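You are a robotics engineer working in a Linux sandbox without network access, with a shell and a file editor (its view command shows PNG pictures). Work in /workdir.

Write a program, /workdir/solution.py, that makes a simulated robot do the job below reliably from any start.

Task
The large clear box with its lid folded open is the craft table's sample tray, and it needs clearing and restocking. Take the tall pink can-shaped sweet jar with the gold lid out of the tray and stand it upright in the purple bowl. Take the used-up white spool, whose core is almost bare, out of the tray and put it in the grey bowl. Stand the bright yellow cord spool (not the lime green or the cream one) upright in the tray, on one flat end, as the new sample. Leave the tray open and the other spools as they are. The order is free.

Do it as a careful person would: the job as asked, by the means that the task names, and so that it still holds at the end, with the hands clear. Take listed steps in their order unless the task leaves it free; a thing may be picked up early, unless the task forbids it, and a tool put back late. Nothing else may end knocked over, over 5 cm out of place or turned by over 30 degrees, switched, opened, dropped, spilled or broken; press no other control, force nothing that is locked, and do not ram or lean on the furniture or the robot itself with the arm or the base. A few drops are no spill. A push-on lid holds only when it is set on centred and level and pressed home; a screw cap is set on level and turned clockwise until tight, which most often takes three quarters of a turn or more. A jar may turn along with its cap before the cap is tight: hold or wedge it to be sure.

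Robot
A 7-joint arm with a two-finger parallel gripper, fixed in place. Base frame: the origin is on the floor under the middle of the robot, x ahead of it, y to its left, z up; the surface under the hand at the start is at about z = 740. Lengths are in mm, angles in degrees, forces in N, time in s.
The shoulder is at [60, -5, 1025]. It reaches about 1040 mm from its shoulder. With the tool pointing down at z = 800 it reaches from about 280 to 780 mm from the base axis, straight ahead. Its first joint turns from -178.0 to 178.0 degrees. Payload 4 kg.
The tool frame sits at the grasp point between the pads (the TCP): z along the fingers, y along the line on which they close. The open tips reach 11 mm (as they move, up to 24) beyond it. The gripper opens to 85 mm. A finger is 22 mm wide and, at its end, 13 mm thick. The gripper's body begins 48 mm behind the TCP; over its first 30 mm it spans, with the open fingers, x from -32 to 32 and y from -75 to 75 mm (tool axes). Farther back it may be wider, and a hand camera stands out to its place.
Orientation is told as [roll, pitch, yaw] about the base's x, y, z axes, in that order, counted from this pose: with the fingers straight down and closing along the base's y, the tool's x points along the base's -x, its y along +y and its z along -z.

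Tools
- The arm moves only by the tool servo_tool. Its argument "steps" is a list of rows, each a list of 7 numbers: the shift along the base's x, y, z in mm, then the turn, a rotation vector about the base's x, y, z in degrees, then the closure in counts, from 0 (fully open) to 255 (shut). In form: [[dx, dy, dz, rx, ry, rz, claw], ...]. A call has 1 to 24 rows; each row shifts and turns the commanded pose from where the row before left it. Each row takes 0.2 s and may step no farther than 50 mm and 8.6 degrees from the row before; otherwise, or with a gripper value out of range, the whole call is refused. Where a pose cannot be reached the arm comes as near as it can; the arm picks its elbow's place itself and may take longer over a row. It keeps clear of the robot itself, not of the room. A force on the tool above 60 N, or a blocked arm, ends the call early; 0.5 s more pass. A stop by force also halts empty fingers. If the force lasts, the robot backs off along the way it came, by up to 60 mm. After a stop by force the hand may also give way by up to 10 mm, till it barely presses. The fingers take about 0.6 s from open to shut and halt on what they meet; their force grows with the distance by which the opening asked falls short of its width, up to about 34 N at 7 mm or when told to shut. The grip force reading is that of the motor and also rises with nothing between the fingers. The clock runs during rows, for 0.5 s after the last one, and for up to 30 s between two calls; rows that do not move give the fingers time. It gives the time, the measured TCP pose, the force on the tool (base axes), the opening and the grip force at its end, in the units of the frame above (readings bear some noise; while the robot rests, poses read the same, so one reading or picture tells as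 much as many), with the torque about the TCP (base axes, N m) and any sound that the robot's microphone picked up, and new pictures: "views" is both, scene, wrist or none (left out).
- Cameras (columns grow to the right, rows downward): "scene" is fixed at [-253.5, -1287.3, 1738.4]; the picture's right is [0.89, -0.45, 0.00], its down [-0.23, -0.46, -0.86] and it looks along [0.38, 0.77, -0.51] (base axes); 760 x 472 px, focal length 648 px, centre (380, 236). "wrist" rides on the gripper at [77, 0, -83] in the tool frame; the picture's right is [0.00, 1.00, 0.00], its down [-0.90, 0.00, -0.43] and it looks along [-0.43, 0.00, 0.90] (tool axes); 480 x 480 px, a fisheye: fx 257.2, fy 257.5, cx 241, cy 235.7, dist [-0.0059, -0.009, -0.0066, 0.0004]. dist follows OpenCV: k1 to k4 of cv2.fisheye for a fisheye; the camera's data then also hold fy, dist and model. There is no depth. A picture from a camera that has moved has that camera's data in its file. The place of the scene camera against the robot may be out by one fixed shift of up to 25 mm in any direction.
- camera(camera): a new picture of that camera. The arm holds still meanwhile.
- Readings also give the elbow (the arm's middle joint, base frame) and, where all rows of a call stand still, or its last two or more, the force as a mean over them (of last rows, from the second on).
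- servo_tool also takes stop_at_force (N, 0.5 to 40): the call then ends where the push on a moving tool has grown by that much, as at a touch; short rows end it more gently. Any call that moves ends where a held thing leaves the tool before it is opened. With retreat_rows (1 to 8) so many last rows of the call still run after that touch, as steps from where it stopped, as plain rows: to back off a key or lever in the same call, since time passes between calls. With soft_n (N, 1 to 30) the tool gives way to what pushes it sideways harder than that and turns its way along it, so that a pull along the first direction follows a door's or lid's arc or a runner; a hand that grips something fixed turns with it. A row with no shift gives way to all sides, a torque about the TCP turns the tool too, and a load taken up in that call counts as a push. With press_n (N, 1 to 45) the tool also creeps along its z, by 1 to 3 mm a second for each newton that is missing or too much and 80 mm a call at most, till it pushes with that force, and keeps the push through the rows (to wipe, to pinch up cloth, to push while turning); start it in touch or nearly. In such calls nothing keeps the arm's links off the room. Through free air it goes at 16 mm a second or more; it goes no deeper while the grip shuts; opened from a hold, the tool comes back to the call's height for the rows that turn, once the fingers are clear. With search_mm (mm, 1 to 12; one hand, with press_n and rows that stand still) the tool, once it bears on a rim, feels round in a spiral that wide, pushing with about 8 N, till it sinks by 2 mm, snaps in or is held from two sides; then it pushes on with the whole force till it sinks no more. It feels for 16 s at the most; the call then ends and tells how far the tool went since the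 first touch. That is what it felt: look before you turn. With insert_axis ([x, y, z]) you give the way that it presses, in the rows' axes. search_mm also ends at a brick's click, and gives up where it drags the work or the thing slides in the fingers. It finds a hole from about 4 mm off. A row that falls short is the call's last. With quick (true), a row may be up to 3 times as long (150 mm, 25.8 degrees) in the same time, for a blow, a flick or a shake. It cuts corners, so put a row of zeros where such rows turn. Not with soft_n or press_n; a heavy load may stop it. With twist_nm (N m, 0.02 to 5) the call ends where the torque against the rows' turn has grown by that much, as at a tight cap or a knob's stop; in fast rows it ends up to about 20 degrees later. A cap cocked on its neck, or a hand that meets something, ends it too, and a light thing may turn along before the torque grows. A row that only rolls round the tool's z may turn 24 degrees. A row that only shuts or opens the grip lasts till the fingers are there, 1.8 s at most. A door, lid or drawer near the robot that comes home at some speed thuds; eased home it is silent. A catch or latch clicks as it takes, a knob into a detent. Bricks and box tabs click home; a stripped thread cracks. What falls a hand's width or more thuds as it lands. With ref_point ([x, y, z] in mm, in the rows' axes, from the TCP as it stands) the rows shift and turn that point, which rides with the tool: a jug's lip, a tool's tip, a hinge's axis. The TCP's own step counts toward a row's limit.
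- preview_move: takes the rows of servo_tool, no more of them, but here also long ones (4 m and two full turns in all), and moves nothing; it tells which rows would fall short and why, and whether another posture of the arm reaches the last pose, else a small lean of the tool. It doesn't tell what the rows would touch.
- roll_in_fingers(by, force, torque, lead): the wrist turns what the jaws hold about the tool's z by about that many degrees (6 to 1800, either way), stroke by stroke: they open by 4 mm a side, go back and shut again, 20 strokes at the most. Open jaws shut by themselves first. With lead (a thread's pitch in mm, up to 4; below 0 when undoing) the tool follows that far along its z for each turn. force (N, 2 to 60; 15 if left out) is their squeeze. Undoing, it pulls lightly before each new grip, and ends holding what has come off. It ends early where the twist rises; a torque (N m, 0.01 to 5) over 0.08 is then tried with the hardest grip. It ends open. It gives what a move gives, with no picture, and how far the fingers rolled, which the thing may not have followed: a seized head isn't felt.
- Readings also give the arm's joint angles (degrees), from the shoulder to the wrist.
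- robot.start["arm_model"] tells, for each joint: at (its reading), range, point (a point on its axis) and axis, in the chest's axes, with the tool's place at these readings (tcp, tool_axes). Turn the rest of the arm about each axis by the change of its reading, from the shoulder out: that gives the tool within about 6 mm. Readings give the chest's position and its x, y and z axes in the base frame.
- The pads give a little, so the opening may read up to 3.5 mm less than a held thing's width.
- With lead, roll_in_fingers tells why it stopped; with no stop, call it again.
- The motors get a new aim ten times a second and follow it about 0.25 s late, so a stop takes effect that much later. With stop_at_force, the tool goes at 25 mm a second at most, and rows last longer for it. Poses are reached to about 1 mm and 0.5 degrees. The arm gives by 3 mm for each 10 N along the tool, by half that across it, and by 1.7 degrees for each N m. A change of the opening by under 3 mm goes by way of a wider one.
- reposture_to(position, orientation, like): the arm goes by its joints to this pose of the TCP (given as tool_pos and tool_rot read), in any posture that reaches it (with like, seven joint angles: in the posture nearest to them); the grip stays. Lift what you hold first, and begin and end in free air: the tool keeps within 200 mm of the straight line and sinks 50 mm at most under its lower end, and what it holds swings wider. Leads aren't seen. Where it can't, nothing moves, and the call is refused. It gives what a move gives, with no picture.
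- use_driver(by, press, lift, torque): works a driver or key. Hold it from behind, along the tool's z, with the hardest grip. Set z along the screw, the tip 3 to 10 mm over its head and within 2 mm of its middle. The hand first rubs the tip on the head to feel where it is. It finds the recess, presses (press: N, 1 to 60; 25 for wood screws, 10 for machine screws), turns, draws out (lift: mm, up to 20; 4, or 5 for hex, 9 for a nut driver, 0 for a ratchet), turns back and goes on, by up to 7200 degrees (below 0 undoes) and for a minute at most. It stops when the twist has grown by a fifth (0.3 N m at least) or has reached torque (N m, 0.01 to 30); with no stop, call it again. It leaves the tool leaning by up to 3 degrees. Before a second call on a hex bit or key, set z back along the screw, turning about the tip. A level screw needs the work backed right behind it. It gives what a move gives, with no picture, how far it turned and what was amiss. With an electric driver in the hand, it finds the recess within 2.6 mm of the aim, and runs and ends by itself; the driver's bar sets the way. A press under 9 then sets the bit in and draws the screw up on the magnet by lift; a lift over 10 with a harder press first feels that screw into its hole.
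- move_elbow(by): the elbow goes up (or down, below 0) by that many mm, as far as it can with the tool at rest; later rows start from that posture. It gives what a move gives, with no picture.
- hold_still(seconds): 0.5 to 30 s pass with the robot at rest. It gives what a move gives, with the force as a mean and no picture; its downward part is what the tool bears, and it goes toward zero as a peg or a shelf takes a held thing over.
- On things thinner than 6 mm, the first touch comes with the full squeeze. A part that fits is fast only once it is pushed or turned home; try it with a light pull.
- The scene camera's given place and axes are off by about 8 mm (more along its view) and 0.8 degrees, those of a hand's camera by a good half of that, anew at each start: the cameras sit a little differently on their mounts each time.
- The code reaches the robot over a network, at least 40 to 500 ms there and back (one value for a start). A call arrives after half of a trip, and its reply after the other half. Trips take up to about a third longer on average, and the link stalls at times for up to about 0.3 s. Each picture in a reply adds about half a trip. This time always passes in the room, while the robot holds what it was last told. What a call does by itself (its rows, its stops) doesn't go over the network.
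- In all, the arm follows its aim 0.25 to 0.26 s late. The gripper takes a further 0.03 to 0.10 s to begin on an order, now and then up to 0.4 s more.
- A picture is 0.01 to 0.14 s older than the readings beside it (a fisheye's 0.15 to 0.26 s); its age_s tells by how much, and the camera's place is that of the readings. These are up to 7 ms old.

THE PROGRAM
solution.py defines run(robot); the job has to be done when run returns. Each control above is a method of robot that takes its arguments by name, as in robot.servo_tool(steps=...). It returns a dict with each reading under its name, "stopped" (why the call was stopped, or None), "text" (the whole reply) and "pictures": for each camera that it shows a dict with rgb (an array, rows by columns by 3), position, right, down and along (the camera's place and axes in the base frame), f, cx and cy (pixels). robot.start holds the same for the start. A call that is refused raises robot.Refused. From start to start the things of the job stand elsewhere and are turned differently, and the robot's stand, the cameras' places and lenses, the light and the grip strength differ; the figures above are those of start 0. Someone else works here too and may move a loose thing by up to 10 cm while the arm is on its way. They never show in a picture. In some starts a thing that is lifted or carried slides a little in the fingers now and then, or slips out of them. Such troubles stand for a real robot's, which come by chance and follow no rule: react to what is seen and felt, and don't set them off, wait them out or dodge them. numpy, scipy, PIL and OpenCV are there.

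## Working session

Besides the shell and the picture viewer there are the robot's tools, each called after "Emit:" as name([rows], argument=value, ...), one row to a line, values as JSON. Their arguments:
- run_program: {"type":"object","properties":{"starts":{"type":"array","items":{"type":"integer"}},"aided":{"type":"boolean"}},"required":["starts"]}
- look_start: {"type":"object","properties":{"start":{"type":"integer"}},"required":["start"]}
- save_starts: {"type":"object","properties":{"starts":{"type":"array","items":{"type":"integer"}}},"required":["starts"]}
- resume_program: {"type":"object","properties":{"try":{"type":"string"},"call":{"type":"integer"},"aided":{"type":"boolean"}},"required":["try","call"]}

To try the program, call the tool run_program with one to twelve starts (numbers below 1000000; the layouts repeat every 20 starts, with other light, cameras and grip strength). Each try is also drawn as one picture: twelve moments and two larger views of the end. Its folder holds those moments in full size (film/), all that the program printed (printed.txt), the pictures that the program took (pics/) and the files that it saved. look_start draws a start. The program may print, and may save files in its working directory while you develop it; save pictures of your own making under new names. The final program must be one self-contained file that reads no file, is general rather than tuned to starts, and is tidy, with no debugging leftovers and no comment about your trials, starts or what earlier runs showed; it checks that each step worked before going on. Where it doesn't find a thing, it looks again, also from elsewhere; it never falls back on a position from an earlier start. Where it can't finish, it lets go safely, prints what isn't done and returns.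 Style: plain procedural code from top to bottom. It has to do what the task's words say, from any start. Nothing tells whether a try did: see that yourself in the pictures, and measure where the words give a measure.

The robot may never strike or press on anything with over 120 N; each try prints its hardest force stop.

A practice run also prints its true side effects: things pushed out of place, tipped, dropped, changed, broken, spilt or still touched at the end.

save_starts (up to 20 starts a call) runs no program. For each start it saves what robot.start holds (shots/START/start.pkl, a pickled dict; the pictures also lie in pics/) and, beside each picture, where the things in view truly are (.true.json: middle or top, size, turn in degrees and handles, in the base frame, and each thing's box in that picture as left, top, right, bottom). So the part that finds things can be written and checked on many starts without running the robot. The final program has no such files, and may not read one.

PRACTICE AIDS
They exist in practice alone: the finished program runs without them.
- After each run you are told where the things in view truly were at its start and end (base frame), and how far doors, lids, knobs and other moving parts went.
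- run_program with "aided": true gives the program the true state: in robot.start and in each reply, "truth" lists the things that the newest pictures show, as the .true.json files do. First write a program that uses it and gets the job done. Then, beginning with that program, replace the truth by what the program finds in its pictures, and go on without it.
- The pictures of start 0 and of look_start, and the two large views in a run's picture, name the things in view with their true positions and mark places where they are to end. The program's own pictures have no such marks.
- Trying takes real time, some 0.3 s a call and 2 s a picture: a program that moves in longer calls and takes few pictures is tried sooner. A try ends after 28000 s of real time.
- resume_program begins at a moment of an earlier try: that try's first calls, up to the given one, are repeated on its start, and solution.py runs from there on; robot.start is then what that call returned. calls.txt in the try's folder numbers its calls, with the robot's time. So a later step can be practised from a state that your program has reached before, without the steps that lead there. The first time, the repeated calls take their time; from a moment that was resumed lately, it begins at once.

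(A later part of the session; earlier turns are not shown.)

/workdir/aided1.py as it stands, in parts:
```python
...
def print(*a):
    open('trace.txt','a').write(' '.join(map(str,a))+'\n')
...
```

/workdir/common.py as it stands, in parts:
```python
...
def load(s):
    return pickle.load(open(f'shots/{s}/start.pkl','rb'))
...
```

```bash
cd /workdir; cat > tr.py <<'E'
import sys,re
for d in sys.argv[1:]:
    print('==',d)
    for l in open(f'runs/{d}/trace.txt'):
        if '|' in l or 'grip' in l or 'touch' in l or 'None' not in l:
            m=re.match(r'(\S+) (\[.*?\]) \[.*?\] \[.*?\] F (\[.*?\]) (.*)',l)
            print(m.group(1),m.group(2),'Fz',m.group(3).split(',')[-1][:-1],re.sub(' +',' ',m.group(4)).replace('sealed fruit drop ','').replace('None ','').replace('.0',''))
E
python3 tr.py 004_start3 004_start5 004_start10 004_start4 | cut -c1-260
```

```text
== 004_start3
jar_grip [319.4, 93.4, 840.5] Fz  0.4 gap 69.2 23.7 t 25.9 
jar_lift [322.0, 91.7, 917.1] Fz  0.4 gap 0 17.7 stopped in row 7: the held thi t 28.5 | jar [323, 125, 807] tilt 0 rel [ 1. 33.3 -110.1] | used-up cord spool [317, 42, 765] tilt 0 rel [ -5. -49.7 -152.1] | card box [317, 87, 758] tilt 0 rel [ -5. -4.7 -159.1]
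jar_touch [395.1, 559.1, 835.4] Fz  0.6 gap 0 17.5 t 36.7 | kit bowl [340, 642, 765] tilt 0 rel [-55.1 82.9 -70.4]
used_grip [317.1, 43.9, 786.8] Fz  18.0 gap 48.6 24.1 t 50.1 
used_lift [315.8, 40.5, 854.4] Fz  -0.3 gap 48 22.8 t 52.1 | used-up cord spool [315, 38, 832] tilt 4 rel [ -0.8 -2.5 -22.4]
used_over [332.4, -315.5, 860.1] Fz  0.2 gap 48 22.1 t 55.7 | used-up cord spool [332, -317, 838] tilt 2 rel [ -0.4 -1.5 -22.1]
used_touch [331.0, -315.3, 789.7] Fz  0.6 gap 48 22.8 stopped in row 6: the force on t 58.8 | used-up cord spool [331, -316, 768] tilt 2 rel [ 0. -0.7 -21.7]
y_grip [880.9, 164.1, 821.7] Fz  -0.2 gap 48.9 23.7 t 72.7 
y_lift [872.1, 165.7, 868.5] Fz  0.0 gap 48.9 23.5 t 75.4 | cord spool [873, 166, 855] tilt 0 rel [ 0.9 0.3 -13.5]
y_mid [649.7, 147.5, 930.3] Fz  -0.4 gap 48.9 23.8 t 77.8 | cord spool [651, 148, 917] tilt 0 rel [ 1.3 0.5 -13.3]
y_over [324.4, 86.4, 882.0] Fz  32.8 gap 48.9 23.7 t 82.4 | jar [288, 135, 807] tilt 0 rel [-36.4 48.6 -75. ] | cord spool [324, 88, 869] tilt 3 rel [ -0.4 1.6 -13. ] | card box [303, 95, 758] tilt 0 rel [ -21.4 8.6 -124. ] | card box lid [414, 86, 783] tilt r
y_low [324.8, 87.3, 881.8] Fz  4.6 gap 48.9 23.7 stopped in row 2: the force on t 83.3 
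y_touch [324.6, 86.9, 881.7] Fz  1.2 gap 48.9 24.2 stopped in row 2: the force on t 84.3 
y_up [325.8, 66.9, 942.2] Fz  -0.6 gap 63.9 0.1 t 87.3 | jar [287, 137, 807] tilt 0 rel [ -38.8 70.1 -135.2] | cord spool [322, 86, 765] tilt 0 rel [ -3.8 19.1 -177.2] | card box [301, 97, 758] tilt 0 rel [ -24.8 30.1 -184.2]
== 004_start5
jar_grip [322.4, 95.9, 842.1] Fz  -0.2 gap 69.3 27.6 t 26.1 | jar [320, 96, 807] tilt 0 rel [ -2.4 0.1 -35.1]
jar_lift [321.2, 93.7, 917.4] Fz  -4.1 gap 69.3 27 t 28.2 | jar [319, 94, 882] tilt 0 rel [ -2.2 0.3 -35.4]
jar_over [391.7, 381.6, 919.3] Fz  -3.9 gap 69.3 27.8 t 31.5 | jar [390, 382, 884] tilt 0 rel [ -1.7 0.4 -35.3]
jar_touch [387.4, 384.3, 844.3] Fz  -2.9 gap 69.3 28.2 stopped in row 7: the force on t 34.9 | jar [385, 385, 809] tilt 0 rel [ -2.4 0.7 -35.3]
used_pre [317.9, 17.1, 840.5] Fz  -0.8 gap 66.2 0 t 43.1 | used-up cord spool [312, 64, 765] tilt 0 rel [ -5.9 46.9 -75.5]
used_grip [311.7, 64.4, 782.1] Fz  -0.6 gap 0 23 t 46.6 | used-up cord spool [312, 104, 765] tilt 0 rel [ 0.3 39.6 -17.1]
used_touch [397.2, -132.5, 773.7] Fz  0.1 gap 0 23.1 t 55.5 
used_up [397.1, -132.5, 950.7] Fz  -0.5 gap 59.9 0 t 63.6 | slop bowl [397, -131, 950] tilt 1 rel [-0.1 1.5 -0.7]
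y_far [711.7, 164.0, 947.2] Fz  -0.9 gap 59.9 0 t 66.9 | slop bowl [711, 164, 946] tilt 34 rel [-0.7 0. -1.2]
y_look [831.9, 162.7, 890.4] Fz  -0.1 gap 59.9 0.1 t 69.2 | slop bowl [831, 162, 889] tilt 34 rel [-0.9 -0.7 -1.4]
y_pre [853.6, 165.4, 856.9] Fz  -0.9 gap 59.9 0 t 70.3 | slop bowl [853, 165, 856] tilt 34 rel [-0.6 -0.4 -0.9] | cord spool [897, 164, 808] tilt 0 rel [ 43.4 -1.4 -48.9] | lime green cord spool [895, 153, 763] tilt 0 rel [ 41.4 -12.4 -93.9]
y_down [886.4, 166.9, 834.8] Fz  11.1 gap 61.2 0.2 t 71.9 | slop bowl [881, 167, 831] tilt 22 rel [-5.4 0.1 -3.8] | dark green cord spool [947, 108, 808] tilt 0 rel [ 60.6 -58.9 -26.8]
y_grip [882.2, 168.4, 820.8] Fz  -0.3 gap 0 20.5 t 74.1 | slop bowl [872, 168, 816] tilt 0 rel [-10.2 -0.4 -4.8]
y_lift [872.6, 167.6, 868.0] Fz  -0.4 gap 0 20.6 t 77 | cord spool [966, 155, 808] tilt 0 rel [ 93.4 -12.6 -60. ]
y_touch [316.3, 60.1, 769.5] Fz  -0.1 gap 0 20.2 t 87.8 | used-up cord spool [311, 107, 765] tilt 0 rel [-5.3 46.9 -4.5]
== 004_start10
jar_grip [318.8, 143.4, 842.8] Fz  0.6 gap 69.2 33.6 t 25.4 
jar_lift [320.0, 142.2, 917.5] Fz  -3.1 gap 69.2 34.1 t 27.4 | jar [321, 142, 882] tilt 1 rel [ 1. -0.2 -35.5]
jar_over [376.6, 299.9, 915.3] Fz  -0.3 gap 0.1 25.5 stopped in row 8: the held thi t 29.4 | jar [288, 279, 775] tilt 90 rel [ -88.6 -20.9 -140.3] | kit bowl [495, 446, 765] tilt 0 rel [ 118.4 146.1 -150.3] | used-up cord spool [323, 62, 765] tilt 0 rel [ -53.
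jar_touch [494.2, 445.0, 834.1] Fz  0.3 gap 0.1 25.9 t 34.5 
used_grip [322.2, 63.3, 781.1] Fz  0.6 gap 48.6 33.8 t 45.3 
used_lift [323.5, 61.1, 860.2] Fz  -0.5 gap 48.6 34 t 47.3 | used-up cord spool [323, 61, 844] tilt 0 rel [ -0.5 -0.1 -16.2]
used_over [442.6, -161.9, 859.8] Fz  -0.1 gap 48.6 33.5 t 50.3 | used-up cord spool [442, -162, 844] tilt 0 rel [ -0.6 -0.1 -15.8]
used_touch [441.2, -160.8, 783.1] Fz  -0.2 gap 48.6 33.7 stopped in row 8: the force on t 53.6 | used-up cord spool [441, -161, 767] tilt 0 rel [ -0.2 -0.2 -16.1]
y_grip [880.3, 215.6, 819.9] Fz  0.4 gap 48.9 33.4 t 66.3 
y_lift [870.7, 215.5, 869.4] Fz  0.6 gap 48.9 33.8 t 68.3 | cord spool [873, 215, 858] tilt 0 rel [ 2.3 -0.5 -11.4]
y_mid [648.8, 165.7, 930.4] Fz  -0.5 gap 48.9 33.4 t 70.5 | cord spool [651, 167, 919] tilt 0 rel [ 2.2 1.3 -11.4]
y_over [322.0, 106.5, 869.5] Fz  -0.7 gap 48.9 33.9 t 75 | cord spool [322, 108, 858] tilt 0 rel [ 0. 1.5 -11.5]
y_touch [321.0, 106.7, 776.5] Fz  0.6 gap 48.9 33.6 stopped in row 7: the force on t 78.2 | cord spool [321, 109, 765] tilt 0 rel [ 0. 2.3 -11.5]
== 004_start4
jar_grip [320.6, 92.1, 839.6] Fz  1.3 gap 69.3 43.5 t 26.4 
jar_lift [319.3, 96.1, 916.3] Fz  -3.7 gap 69.3 44 t 28.5 | jar [318, 96, 884] tilt 0 rel [ -1.3 -0.1 -32.3]
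jar_over [356.1, 291.8, 919.3] Fz  -3.6 gap 69.3 43.9 t 31.2 | jar [355, 292, 887] tilt 0 rel [ -1.1 0.2 -32.3]
jar_touch [358.3, 291.8, 841.5] Fz  -2.5 gap 69.3 43 stopped in row 9: the force on t 34.9 | jar [357, 292, 809] tilt 0 rel [ -1.3 0.2 -32.5]
used_pre [319.7, 17.6, 841.1] Fz  0.5 gap 66.3 0 t 43.3 | used-up cord spool [332, 45, 765] tilt 0 rel [ 12.3 27.4 -76.1]
used_grip [335.3, 46.3, 793.3] Fz  26.7 gap 48.8 43.9 t 46.4 | used-up cord spool [334, 50, 766] tilt 3 rel [ -1.3 3.7 -27.3] | card box [313, 66, 760] tilt 3 rel [-22.3 19.7 -33.3] | card box lid [426, 65, 780] tilt rel [ 90.7 18.7 -13.3]
used_lift [329.1, 44.9, 848.1] Fz  -0.5 gap 48.8 43.8 t 48.5 | used-up cord spool [326, 49, 821] tilt 7 rel [ -3.1 4.1 -27.1] | card box [310, 65, 758] tilt 0 rel [-19.1 20.1 -90.1] | card box lid [422, 64, 783] tilt rel [ 92.9 19.1 -65.1]
used_over [379.1, -194.7, 861.5] Fz  0.0 gap 48.8 43.5 t 51.6 | used-up cord spool [377, -191, 834] tilt 5 rel [ -2.1 3.7 -27.5]
used_touch [378.0, -193.3, 795.7] Fz  1.3 gap 48.8 43.7 stopped in row 3: the force on t 54.3 | used-up cord spool [376, -189, 769] tilt 5 rel [ -2. 4.3 -26.7]
used_up [377.7, -195.2, 952.3] Fz  -0.6 gap 66.6 0 t 58 | used-up cord spool [375, -189, 767] tilt 0 rel [ -2.7 6.2 -185.3]
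y_grip [881.0, 165.2, 819.3] Fz  -0.6 gap 48.8 43.4 t 67.8 
y_lift [871.9, 165.0, 868.5] Fz  -0.1 gap 48.8 42.8 t 69.8 | cord spool [873, 165, 857] tilt 1 rel [ 1.1 0. -11.5]
y_mid [651.1, 124.5, 929.5] Fz  0.1 gap 48.8 43.5 t 72.3 | cord spool [652, 125, 918] tilt 1 rel [ 0.9 0.5 -11.5]
y_over [308.4, 63.6, 870.8] Fz  -1.7 gap 47.9 41 t 77.2 | cord spool [308, 61, 857] tilt 1 rel [ -0.4 -2.6 -13.8]
y_touch [309.1, 66.4, 785.8] Fz  1.0 gap 48.4 40.6 stopped in row 3: the force on t 80.1 | cord spool [309, 64, 769] tilt 10 rel [ -0.1 -2.4 -16.8]
y_up [309.1, 45.9, 846.2] Fz  -0.1 gap 63.9 0 t 83.3 | cord spool [309, 65, 765] tilt 0 rel [ -0.1 19.1 -81.2]
```

```bash
cd /workdir; cat > lg.py <<'E'
import pickle,numpy as np,cv2
def log(d): return pickle.load(open(f'runs/{d}/log.pkl','rb'))
def get(L,tag): return [e for e in L if e['tag']==tag][0]
def sheet(ims,n,name='v/a.png',sz=None):
    ims=[cv2.resize(i,(sz,sz),interpolation=cv2.INTER_AREA) if sz else i for i in ims]
    while len(ims)%n: ims.append(np.zeros_like(ims[0]))
    cv2.imwrite(name,np.vstack([np.hstack(ims[k:k+n]) for k in range(0,len(ims),n)])[...,::-1])
def W(e):
    im=e['pics']['wrist']['rgb'].copy(); cv2.putText(im,e['tag'],(5,20),0,0.7,(255,255,0),2); return im
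E
python3 -c "
from lg import *
L=log('004_start3');M=log('004_start10');N=log('004_start5')
print(get(L,'jar_lift')['r']['text']);print(get(M,'jar_over')['r']['text']); print(get(M,'jar_over')['r'].keys())
sheet([W(get(L,t)) for t in ['jar_look','jar_pre','jar_grip','jar_lift']]+[W(get(M,t)) for t in ['jar_lift','jar_over','used_look','y_over']]+[W(get(N,t)) for t in ['jar_over','jar_up','used_pre','used_grip']],4,sz=400)
"; python3 tr.py 004_start7 004_start2 004_start6 004_start1 004_start8 004_start9| grep -v "y_mid\|_lift\|_grip" | cut -c1-200
```

```text
time: 28.5
tool_pos: [322.0, 91.7, 917.1]
tool_rot: [0.1, -0.2, -179.8]
wrist_force: [0.0, -0.1, 0.4]
mean force: [-0.14, 0.26, -0.28]
ft_torque: [-0.02, -0.02, 0.0]
finger_gap: 0.0
finger_force: 17.7
joint angles: [3.9, 7.6, -16.8, 126.0, 3.0, 46.9, -22.4]
elbow: [114.7, -1.5, 1443.2]
joints allow a turn about the tool's z of: [160.0, -290.0]
chest position: [-0.2, -0.1, 1024.7]
chest axes: [[1.0, 0.0, 0.0], [0.0, 1.0, 0.0], [0.0, 0.0, 1.0]]
stopped in row 7: the held thing left the tool; the commanded pose is now the measured one
time: 29.4
tool_pos: [376.6, 299.9, 915.3]
tool_rot: [0.1, -0.1, -179.8]
wrist_force: [-0.3, -1.7, -0.3]
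ft_torque: [0.05, 0.04, 0.0]
finger_gap: 0.1
finger_force: 25.5
joint angles: [31.8, 26.4, -16.3, 99.3, 8.8, 55.6, -51.3]
elbow: [220.5, 91.5, 1403.0]
joints allow a turn about the tool's z of: [190.0, -280.0]
chest position: [-0.1, -0.0, 1024.9]
chest axes: [[1.0, 0.0001, 0.0], [-0.0001, 1.0, 0.0], [0.0, 0.0, 1.0]]
stopped in row 8: the held thing left the tool; the commanded pose is now the measured one
dict_keys(['stopped', 'text', 'time', 'tool_pos', 'tool_rot', 'wrist_force', 'ft_torque', 'finger_gap', 'finger_force', 'joint angles', 'elbow', "joints allow a turn about the tool's z of", 'chest position', 'chest axes', 'stopped in row 8', 'truth'])
== 004_start7
jar_over [388.6, 485.2, 917.1] Fz  -2.9 gap 69.4 41.3 t 36.6 | jar [389, 485, 882] tilt 1 rel [ 0.4 -0.2 -35.1]
jar_touch [389.0, 485.9, 844.5] Fz  -3.1 gap 69.4 41.3 stopped in row 8: the force on t 40.9 | jar [390, 486, 809] tilt 0 rel [ 1. 0.1 -35.5]
used_pre [320.8, 17.0, 839.8] Fz  -0.4 gap 66.6 0 t 50.4 | used-up cord spool [318, 69, 765] tilt 0 rel [ -2.8 52. -74.8]
used_touch [414.0, -269.1, 775.4] Fz  -0.1 gap 0.1 31.9 t 65.5 
used_up [413.9, -269.2, 950.4] Fz  -1.5 gap 61 0 t 74.3 | slop bowl [414, -270, 948] tilt 0 rel [ 0.1 -0.8 -2.4]
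y_far [711.4, 163.6, 949.9] Fz  0.1 gap 61 0 t 78.2 | slop bowl [713, 164, 949] tilt 35 rel [ 1.6 0.4 -0.9]
y_look [832.0, 165.4, 889.5] Fz  0.1 gap 61 0 t 80.1 | slop bowl [834, 165, 888] tilt 35 rel [ 2. -0.4 -1.5]
y_pre [855.0, 168.7, 856.0] Fz  -0.2 gap 61.2 0 t 81.6 | slop bowl [857, 169, 855] tilt 35 rel [ 2. 0.3 -1. ] | cord spool [900, 163, 808] tilt 0 rel [ 45. -5.7 -48. ] | lime green cord spool [895, 15
y_down [884.7, 165.0, 837.3] Fz  15.3 gap 61.9 0.2 t 83.5 | slop bowl [884, 165, 835] tilt 29 rel [-0.7 0. -2.3] | dark green cord spool [947, 107, 808] tilt 0 rel [ 62.3 -58. -29.3]
y_touch [320.8, 60.3, 799.4] Fz  0.7 gap 0 32.4 stopped in row 2: the force on t 100.9 | used-up cord spool [319, 109, 765] tilt 0 rel [ -1.8 48.7 -34.4]
== 004_start2
jar_over [392.4, 457.2, 919.1] Fz  -4.4 gap 69.1 42.9 t 32.1 | jar [392, 457, 880] tilt 0 rel [ -0.4 -0.2 -39.1]
jar_touch [392.8, 452.3, 849.3] Fz  -1.6 gap 68.9 40.8 stopped in row 6: the force on t 35.3 | jar [393, 452, 809] tilt 0 rel [ 0.2 -0.3 -40.3]
used_over [271.3, -227.6, 860.0] Fz  -0.4 gap 48.8 43.7 t 51.8 | used-up cord spool [271, -227, 843] tilt 1 rel [ -0.3 0.6 -17. ]
used_touch [270.2, -230.1, 784.0] Fz  0.3 gap 48.8 44.2 stopped in row 8: the force on t 55.6 | used-up cord spool [270, -230, 767] tilt 0 rel [ -0.2 0.1 -17. ]
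y_over [320.3, 58.9, 871.7] Fz  -0.7 gap 48.5 42.1 t 78.8 | cord spool [320, 60, 859] tilt 0 rel [ -0.3 1.1 -12.7]
y_touch [319.3, 60.7, 780.5] Fz  -0.1 gap 48.5 41.6 stopped in row 5: the force on t 82.3 | cord spool [319, 60, 765] tilt 1 rel [ -0.3 -0.7 -15.5]
== 004_start6
jar_over [271.2, 234.8, 916.5] Fz  -3.9 gap 69.1 38 t 32.9 | jar [271, 235, 881] tilt 0 rel [ -0.2 0.2 -35.5]
jar_touch [271.3, 232.9, 844.8] Fz  -3.2 gap 69.1 37.6 stopped in row 8: the force on t 36.9 | jar [271, 233, 809] tilt 0 rel [ -0.3 0.1 -35.8]
used_over [300.1, -221.2, 859.0] Fz  0.1 gap 49.1 37.9 t 54.5 | used-up cord spool [300, -221, 841] tilt 1 rel [ -0.1 0.2 -18. ]
used_touch [298.7, -223.4, 785.2] Fz  0.3 gap 49.1 37.9 stopped in row 7: the force on t 58.3 | used-up cord spool [299, -223, 767] tilt 0 rel [ 0.3 0.4 -18.2]
y_over [318.2, 10.8, 870.2] Fz  0.4 gap 48.7 36.1 t 83.5 | cord spool [318, 9, 851] tilt 10 rel [ -0.2 -1.8 -19.2]
y_touch [321.8, 8.2, 788.0] Fz  1.3 gap 48.7 35.3 stopped in row 3: the force on t 86.8 | cord spool [322, 7, 769] tilt 10 rel [ 0.2 -1.2 -19. ]
y_up [321.9, -11.2, 849.3] Fz  0.2 gap 64.2 0.1 t 90.5 | cord spool [322, 3, 765] tilt 0 rel [ 0.1 14.2 -84.3]
== 004_start1
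jar_over [373.5, 335.8, 915.5] Fz  -3.8 gap 68.9 22.5 t 34.4 | jar [373, 336, 878] tilt 0 rel [ -0.5 0.2 -37.5]
jar_touch [375.9, 335.2, 845.9] Fz  -2.9 gap 68.9 22.5 stopped in row 8: the force on t 38.4 | jar [375, 335, 809] tilt 0 rel [ -0.9 -0.2 -36.9]
used_over [454.4, -347.8, 862.0] Fz  -0.2 gap 48.8 22.6 t 57.6 | used-up cord spool [454, -348, 843] tilt 0 rel [ -0.4 -0.2 -19. ]
used_touch [454.7, -350.9, 785.4] Fz  -0.8 gap 48.8 22.3 stopped in row 7: the force on t 61.6 | used-up cord spool [455, -351, 767] tilt 0 rel [ 0.3 -0.1 -18.4]
y_over [321.0, 8.9, 869.5] Fz  -0.2 gap 48.8 23.4 t 89.1 | cord spool [321, 10, 857] tilt 0 rel [ 0. 1.1 -12.5]
y_touch [319.7, 11.2, 776.7] Fz  0.3 gap 48.8 22.7 stopped in row 7: the force on t 93.2 | cord spool [320, 13, 765] tilt 0 rel [ 0.3 1.8 -11.7]
== 004_start8
jar_over [324.0, 431.9, 915.8] Fz  -4.5 gap 69.1 33 t 32 | jar [324, 432, 881] tilt 0 rel [ 0. 0.1 -34.8]
jar_touch [324.3, 434.1, 844.2] Fz  -3.2 gap 69.1 32.5 stopped in row 8: the force on t 35.6 | jar [325, 434, 809] tilt 0 rel [ 0.7 -0.1 -35.2]
used_over [437.6, -234.3, 859.8] Fz  0.0 gap 48.5 32.8 t 52.4 | used-up cord spool [438, -237, 843] tilt 0 rel [ 0.4 -2.7 -16.8]
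used_touch [440.4, -233.9, 783.5] Fz  0.9 gap 48.5 32.8 stopped in row 8: the force on t 56 | used-up cord spool [440, -236, 767] tilt 0 rel [ -0.4 -2.1 -16.5]
y_over [319.5, 60.6, 869.9] Fz  -0.6 gap 48.3 32 t 79.2 | cord spool [319, 62, 858] tilt 0 rel [ -0.5 1.4 -11.9]
y_touch [320.0, 59.9, 777.7] Fz  -0.5 gap 48.1 31.2 stopped in row 6: the force on t 82.8 | cord spool [320, 59, 765] tilt 0 rel [ 0. -0.9 -12.7]
== 004_start9
jar_over [264.9, 307.4, 917.8] Fz  -4.4 gap 69.3 21 t 35.3 | jar [265, 307, 883] tilt 0 rel [ 0.1 -0.4 -34.8]
jar_touch [264.1, 307.6, 844.0] Fz  -2.5 gap 69.3 20.9 stopped in row 8: the force on t 39.7 | jar [264, 307, 809] tilt 0 rel [ -0.1 -0.6 -35. ]
used_over [259.6, -286.9, 859.5] Fz  -0.3 gap 48.7 20.9 t 59.7 | used-up cord spool [260, -287, 843] tilt 0 rel [ 0.4 -0.1 -16.5]
used_touch [258.6, -286.3, 783.6] Fz  0.6 gap 48.7 20.8 stopped in row 8: the force on t 64 | used-up cord spool [259, -286, 767] tilt 0 rel [ 0.4 0.3 -16.6]
y_over [320.7, 60.1, 870.2] Fz  0.1 gap 48.8 20.8 t 91.9 | cord spool [321, 61, 859] tilt 0 rel [ 0.3 0.9 -11.2]
y_touch [319.6, 59.8, 776.4] Fz  -0.1 gap 48.8 21 stopped in row 7: the force on t 96.4 | cord spool [320, 61, 765] tilt 0 rel [ 0.4 1.2 -11.4]
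```

View /workdir/v/a.png

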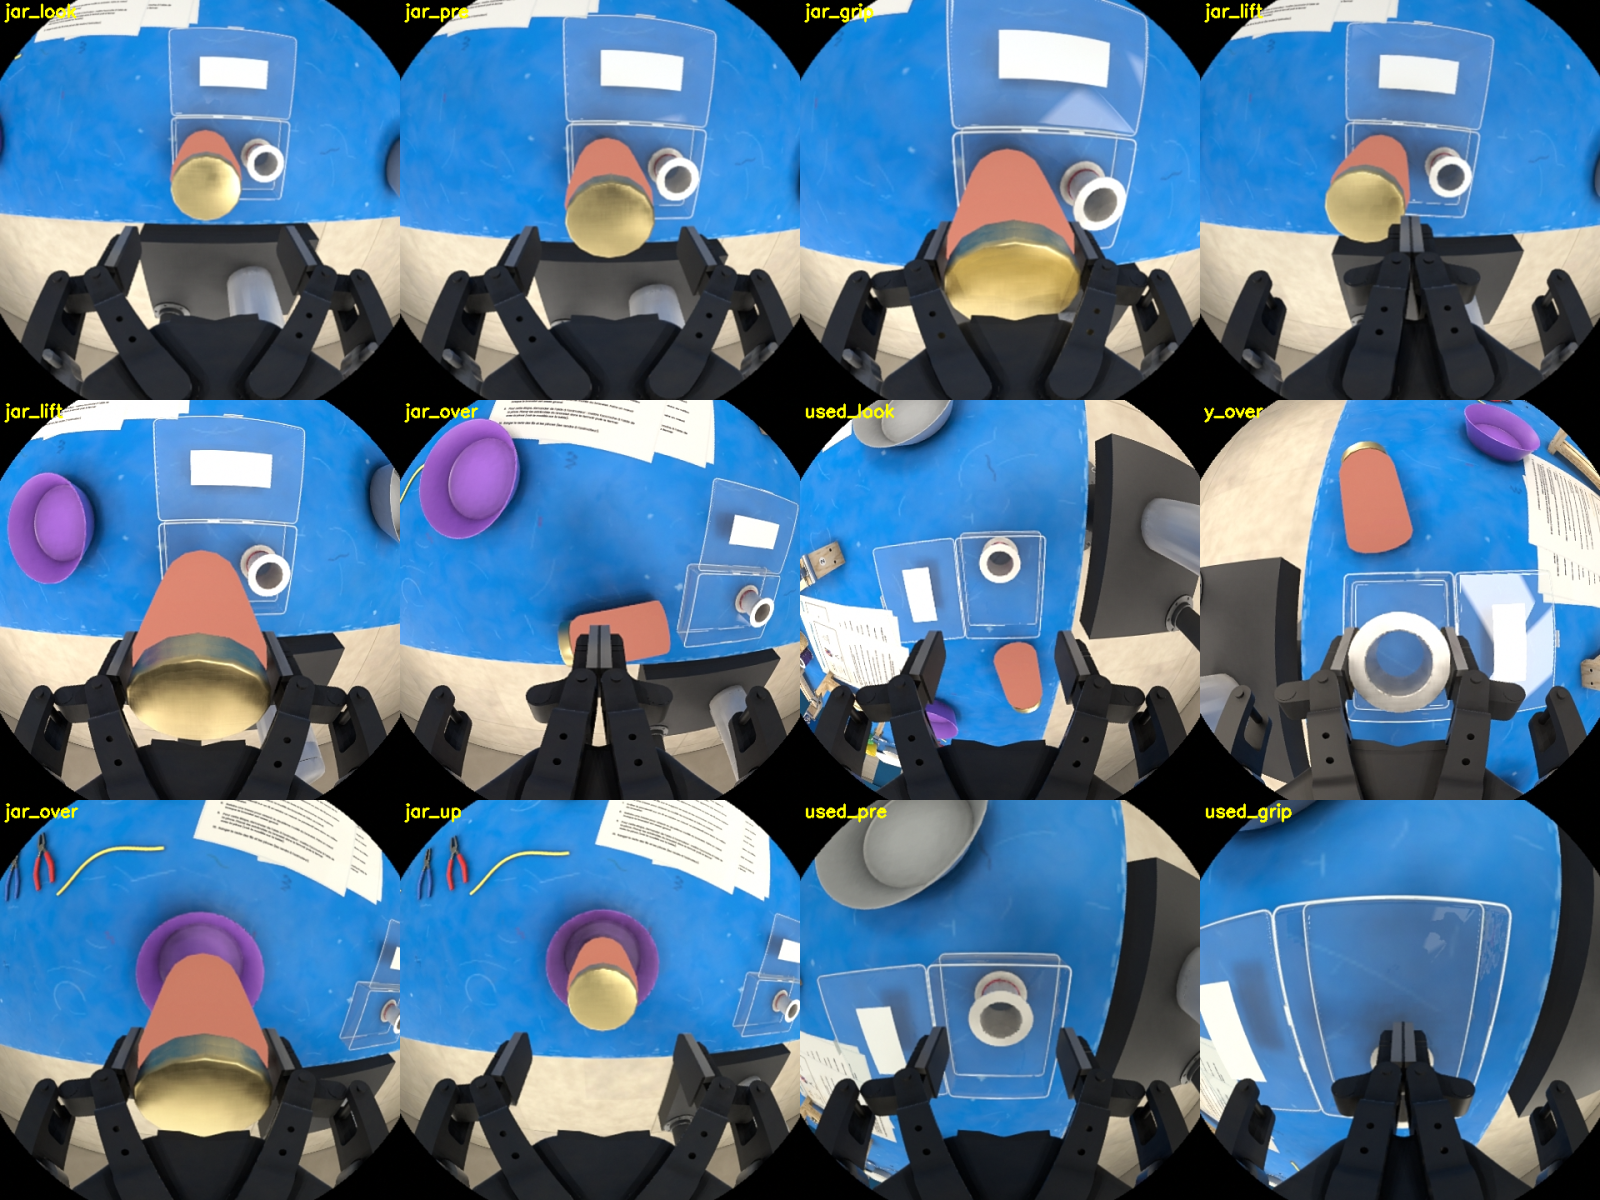

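```bash
cd /workdir; mkdir -p src; cat > src/10_geom.py <<'E'
# ---------------------------------------------------------------- geometry

def unit(v):
    v = np.asarray(v, float)
    return v / (np.linalg.norm(v, axis=-1, keepdims=True) + 1e-12)


def heading(degrees):
    a = np.radians(degrees)
    return np.array([np.cos(a), np.sin(a), 0.0])


def bearing(v):
    return np.degrees(np.arctan2(v[1], v[0]))


def wrap(degrees):
    return (degrees + 180.0) % 360.0 - 180.0


def angle_between(a, b):
    return np.degrees(np.arccos(np.clip(unit(a) @ unit(b), -1, 1)))


def turn(axis, degrees):
    return Rotation.from_rotvec(unit(axis) * degrees, degrees=True).as_matrix()


def hand_frame(yaw, tilt=0.0):
    """Tool axes as columns. A positive tilt points the fingers toward the camera's side."""
    return turn(UP, yaw) @ turn([0, 1, 0], tilt) @ FINGERS_DOWN


def across(axis):
    """Two unit vectors square to each axis given."""
    helper = np.where(np.abs(axis[..., 2:]) < 0.7, UP, [1.0, 0.0, 0.0])
    u = unit(np.cross(helper, axis))
    return u, np.cross(axis, u)


def ramp(x, zero, one):
    return np.clip((x - zero) / (one - zero), 0, 1)


# ---------------------------------------------------------------- hand camera

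def camera_pose(view, mount):
    """Place and axes (as columns) of the camera, corrected by the mount's six small errors."""
    axes = np.column_stack([view["right"], view["down"], view["along"]])
    fix = Rotation.from_rotvec(mount[3:6], degrees=True).as_matrix()
    return np.asarray(view["position"]) + axes @ mount[:3], axes @ fix


def lens_angle(view, theta):
    k, t = view["dist"], theta * theta
    return theta * (1 + t * (k[0] + t * (k[1] + t * (k[2] + t * k[3]))))


def project(view, points):
    """Pixel columns and rows of base-frame points."""
    place, axes = camera_pose(view, state["mount"])
    p = (np.asarray(points, np.float32) - place.astype(np.float32)) @ axes.astype(np.float32)
    r = np.hypot(p[..., 0], p[..., 1]) + 1e-6
    scale = lens_angle(view, np.minimum(np.arctan2(r, p[..., 2]), 1.4)) / r
    return view["cx"] + view["f"] * scale * p[..., 0], view["cy"] + view["fy"] * scale * p[..., 1]


def pixel_rays(view, cols, rows):
    """Directions of pixels in the camera's own axes."""
    x, y = (cols - view["cx"]) / view["f"], (rows - view["cy"]) / view["fy"]
    seen = np.hypot(x, y) + 1e-9
    theta = seen.copy()
    for _ in range(8):
        theta += seen - lens_angle(view, theta)
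    return np.stack([np.sin(theta) * x / seen, np.sin(theta) * y / seen, np.cos(theta)], -1)


def rays_to_level(view, rays, z, mount):
    place, axes = camera_pose(view, mount)
    d = rays @ axes.T
    return place + d * ((z - place[2]) / np.minimum(d[..., 2], -1e-3))[..., None]


def sample(image, cols, rows):
    shape = cols.shape
    cols, rows = (np.asarray(a, np.float32).reshape(-1, shape[-1]) for a in (cols, rows))
    return cv2.remap(image, cols, rows, cv2.INTER_LINEAR).reshape(shape + image.shape[2:])


def level_grid(middle, half, step, z):
    """Points of a level square; the first index runs along x, the second along y."""
    ticks = np.arange(-half, half + step / 2, step)
    x, y = np.meshgrid(middle[0] + ticks, middle[1] + ticks, indexing="ij")
    return np.stack([x, y, np.full_like(x, z)], -1)


def from_above(view, layer, grid):
    return sample(view[layer], *project(view, grid))
E
cat > src/00_head.py <<'E'
import itertools

import cv2
import numpy as np
from scipy.optimize import least_squares
from scipy.spatial.transform import Rotation

UP = np.array([0.0, 0.0, 1.0])
FINGERS_DOWN = np.diag([-1.0, 1.0, -1.0])
state = {"mount": np.zeros(6), "table": 740.0}
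E
cat > dev.py <<'E'
import glob,pickle,numpy as np,cv2
from lg import *
for f in sorted(glob.glob('/workdir/src/*.py')): exec(compile(open(f).read(),f,'exec'),globals())
def tr(e,name):
    t=e['r']['truth']
    if isinstance(t,dict): t=t['things']
    return [x for x in t if x['name']==name]
RUNS=['003_start0']+[f'004_start{i}' for i in range(1,11)]
E
python3 -c "
from dev import *
L=log('004_start3')
o=[]
for t in ['v1','v2','v3','v4']:
    v=get(L,t)['pics']['wrist']
    g=level_grid([520,80],480,2,740)
    o.append(from_above(v,'rgb',g))
for t in ['y_far','y_look']:
    v=get(L,t)['pics']['wrist']
    o.append(from_above(v,'rgb',level_grid([880,160],120,.5,831)))
sheet(o,3)
"
```

```text
(no output)
```

View /workdir/v/a.png

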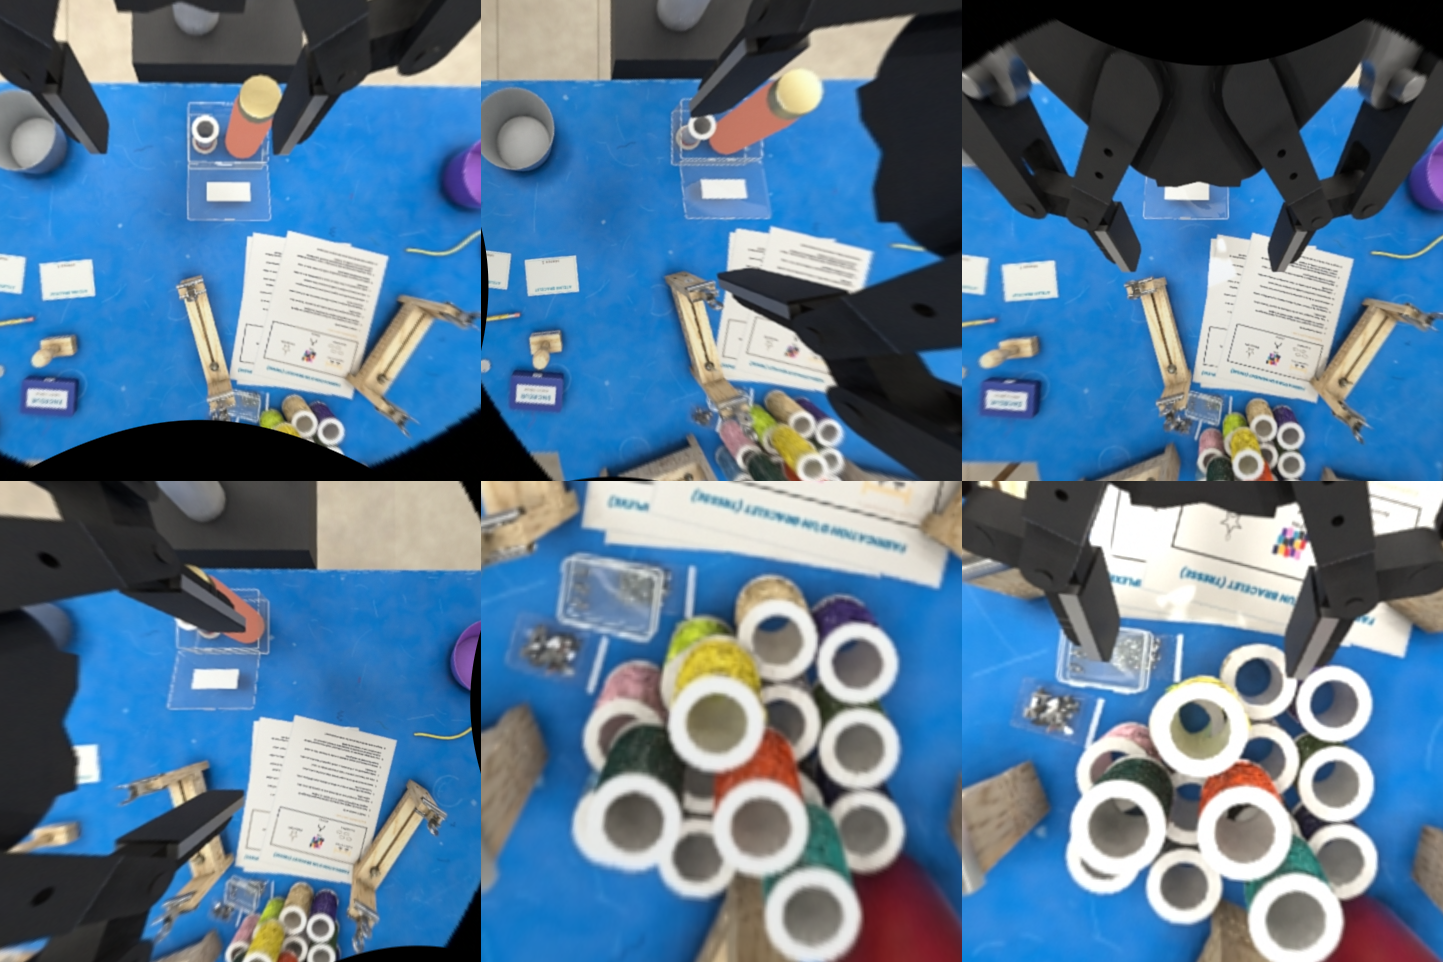

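```bash
cd /workdir; cat > src/20_calib.py <<'E'
def hand_mask(view):
    """True where the picture shows the gripper or lies outside the lens."""
    rgb = cv2.GaussianBlur(view["rgb"], (0, 0), 1.0).astype(np.float32)
    rows, cols = np.indices(rgb.shape[:2])
    dark = (rgb.max(-1) < 85) & (rgb.max(-1) - rgb.min(-1) < 30) & (rows > view["cy"] + 10)
    dark |= np.hypot(cols - view["cx"], rows - view["cy"]) > 1.04 * view["f"]
    dark = cv2.morphologyEx(dark.astype(np.uint8), cv2.MORPH_OPEN, np.ones((5, 5), np.uint8))
    _, labels = cv2.connectedComponents(dark)
    hand = np.isin(labels, labels[-1][labels[-1] > 0]).astype(np.uint8)
    hand = cv2.morphologyEx(hand, cv2.MORPH_CLOSE, disc(7))
    return cv2.dilate(hand, disc(3)) > 0


def disc(radius):
    return cv2.getStructuringElement(cv2.MORPH_ELLIPSE, (2 * radius + 1, 2 * radius + 1))


def table_matches(views, middle, reach):
    """Pairs of camera rays that show the same mark on the table in two pictures."""
    step, half = 1.25, 14
    grid = level_grid(middle, 450, step, state["table"])
    flat, usable = [], []
    for view in views:
        grey = from_above(view, "rgb", grid).astype(np.float32).mean(-1)
        flat.append(cv2.GaussianBlur(grey, (0, 0), 1.0))
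        steep = unit(view["position"] - grid)[..., 2] > 0.62
        usable.append(cv2.erode((steep & (from_above(view, "seen", grid) > 0.99)).astype(np.uint8),
                                disc(half + 4)))
    pairs, edge = [], half + reach + 1
    for i, j in itertools.combinations(range(len(views)), 2):
        both = np.zeros_like(usable[i])
        both[edge:-edge, edge:-edge] = (usable[i] & usable[j])[edge:-edge, edge:-edge]
        corners = cv2.goodFeaturesToTrack(flat[i], 220, 0.002, 14, mask=both, blockSize=9)
        here, there = [], []
        for c, r in ([] if corners is None else corners[:, 0].astype(int)):
            patch = flat[i][r - half:r + half + 1, c - half:c + half + 1]
            window = flat[j][r - edge:r + edge + 1, c - edge:c + edge + 1]
            fit = cv2.matchTemplate(window, patch, cv2.TM_CCOEFF_NORMED)
            a, b = np.unravel_index(fit.argmax(), fit.shape)
            if fit[a, b] < 0.85 or min(a, b) == 0 or max(a, b) == len(fit) - 1:
                continue
            shift = [a + peak_offset(*fit[a - 1:a + 2, b]), b + peak_offset(*fit[a, b - 1:b + 2])]
            here.append(grid[r, c])
            there.append(grid[r, c] + np.append(np.array(shift) - reach - 1, 0) * step)
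        if len(here) >= 5:
            pairs.append([(view, pixel_rays(view, *project(view, np.array(points))))
                          for view, points in ((views[i], here), (views[j], there))])
    return pairs


def peak_offset(before, at, after):
    return 0.5 * (before - after) / min(before - 2 * at + after, -1e-6)


def calibrate(views, middle):
    """Finds the camera's true seat on the hand and the table's height from marks on the table.
    Returns how many marks agree."""
    table_guess, agree = state["table"], 0
    for reach, scales in ((22, (4.0, 1.5)), (5, (0.6, 0.4))):
        pairs = table_matches(views, middle, reach)
        if not pairs:
            return 0

        def misses(x):
            return np.concatenate([(rays_to_level(*a, x[6], x) - rays_to_level(*b, x[6], x))[:, :2]
                                   for a, b in pairs])

        def residuals(x):
            return np.concatenate([misses(x).ravel(), x[:3] / 15, x[3:6] / 1.5, [(x[6] - table_guess) / 15]])

        x = np.append(state["mount"], state["table"])
        for scale in scales:
            x = least_squares(residuals, x, loss="cauchy", f_scale=scale, diff_step=None).x
        state["mount"], state["table"] = x[:6], x[6]
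        agree = int((np.linalg.norm(misses(x), axis=1) < 1.0).sum())
    return agree
E
cat > t_cal.py <<'E'
from dev import *
import time
def prep(v):
    v['seen']=(~hand_mask(v)).astype(np.float32); return v
for d in RUNS:
    L=log(d)
    for tags in (['v1','v2','v3','v4'],['start','v1','v2','v3','v4','jar_look','used_look','y_far']):
        state['mount']=np.zeros(6);state['table']=740.
        t=time.time()
        n=calibrate([prep(get(L,t)['pics']['wrist']) for t in tags],[550,60])
        print(d,n,state['mount'].round(2),round(state['table'],1),round(time.time()-t,1))
        if len(tags)==4: pickle.dump((state['mount'],state['table']),open(f'v/cal_{d}.pkl','wb'))
E
python3 t_cal.py
```

```text
003_start0 231 [-2.95 -2.04 -7.57  0.12 -0.18 -0.73] 743.1 3.0
003_start0 398 [-1.67 -1.91 -4.91  0.06 -0.3  -0.49] 742.6 8.2
004_start1 367 [ 3.56  1.62 -1.54  0.43 -0.54  0.42] 741.6 3.1
004_start1 702 [ 3.39  1.66 -1.78  0.42 -0.53  0.32] 742.0 7.6
004_start2 333 [ 1.58 -2.45  1.84 -0.41  0.13 -0.39] 742.7 2.9
004_start2 665 [ 1.4  -2.22  0.75 -0.28  0.19 -0.42] 741.4 6.8
004_start3 355 [-3.26  4.62 -8.25  0.4  -0.61 -0.33] 739.8 2.4
004_start3 613 [-2.98  3.89 -7.01  0.27 -0.6  -0.07] 739.7 6.4
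004_start4 314 [ 0.44  2.25  0.22  0.23 -0.39 -0.39] 741.5 2.7
004_start4 613 [ 0.56  2.38  1.76  0.2  -0.39 -0.24] 740.8 6.6
004_start5 334 [ 0.16  1.32 -3.03  0.16 -0.2  -0.41] 743.4 2.5
004_start5 664 [ 0.05  1.18 -2.76  0.15 -0.18 -0.48] 743.1 5.9
004_start6 391 [-2.56  2.87 -0.33 -0.4  -0.04  0.31] 740.8 2.8
004_start6 700 [-2.87  2.64 -0.73 -0.43 -0.01  0.25] 741.4 6.5
004_start7 406 [-0.53  1.55  7.37 -0.35  0.42  0.55] 742.2 2.6
004_start7 753 [-0.69  1.74  7.18 -0.36  0.42  0.5 ] 742.3 7.6
004_start8 299 [-1.25  4.67 -4.77  0.04 -0.26 -0.72] 743.0 3.3
004_start8 703 [-1.64  5.54 -4.26  0.11 -0.21 -0.7 ] 743.6 8.2
004_start9 393 [ 5.93  4.4  -8.62 -0.09  0.06 -0.47] 742.7 3.0
004_start9 871 [ 6.02  4.67 -8.04 -0.06  0.07 -0.41] 742.3 7.2
004_start10 357 [ 3.1  -1.49  1.95 -0.39 -0.41  0.09] 741.3 3.2
004_start10 1021 [ 2.55 -1.18  1.61 -0.37 -0.34  0.12] 741.5 7.7
```

```bash
cd /workdir; cat >> dev.py <<'E'
def usecal(d):
    state['mount'],state['table']=pickle.load(open(f'/workdir/v/cal_{d}.pkl','rb'))
def plane(v,c,u,w,half,res=0.25,tick=10):
    t=np.arange(-half,half,res);a,b=np.meshgrid(t,t)
    im=from_above(v,'rgb',np.array(c,float)+a[...,None]*u+b[...,None]*w).copy()
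    for k in np.arange(-(half//tick)*tick,half,tick):
        i=int((k+half)/res); col=(255,0,0) if k==0 else (0,255,0)
        im[i,::6]=col; im[::6,i]=col
    return im
E
python3 -c "
from dev import *
o=[]
L=log('004_start10');usecal('004_start10')
e=get(L,'y_over');j=tr(e,'sealed fruit drop jar')[0];print(j)
a=heading(j['yaw']-90)
o.append(plane(e['pics']['wrist'],j['centre'],np.cross(UP,a),a,75,.3))
L=log('004_start3');usecal('004_start3')
X=np.array([1.,0,0]);Y=np.array([0,1.,0])
o.append(plane(get(L,'jar_pre')['pics']['wrist'],[320,93,872],Y,X,50,.2))
L=log('004_start7');usecal('004_start7')
o.append(plane(get(L,'jar_pre')['pics']['wrist'],[320,17,788],Y,X,50,.2))
o.append(plane(get(L,'y_pre')['pics']['wrist'],[882,165,831],Y,X,50,.2))
L=log('004_start1');usecal('004_start1')
o.append(plane(get(L,'y_pre')['pics']['wrist'],[882,115,831],Y,X,50,.2))
o[3]=plane(get(L,'jar_up')['pics']['wrist'],[320,-33,765],X,-UP,50,.2)
o.append(plane(get(L,'used_pre')['pics']['wrist'],[375-0,10,776],Y,X,125,.5))
sheet(o,3)
"
```

```text
{'name': 'sealed fruit drop jar', 'centre': [288.0, 279.0, 775.0], 'size': [70.0, 70.0, 130.0], 'yaw': -168.0, 'tilt': 90, 'foot_top_z': [731.0, 818.0]}
```

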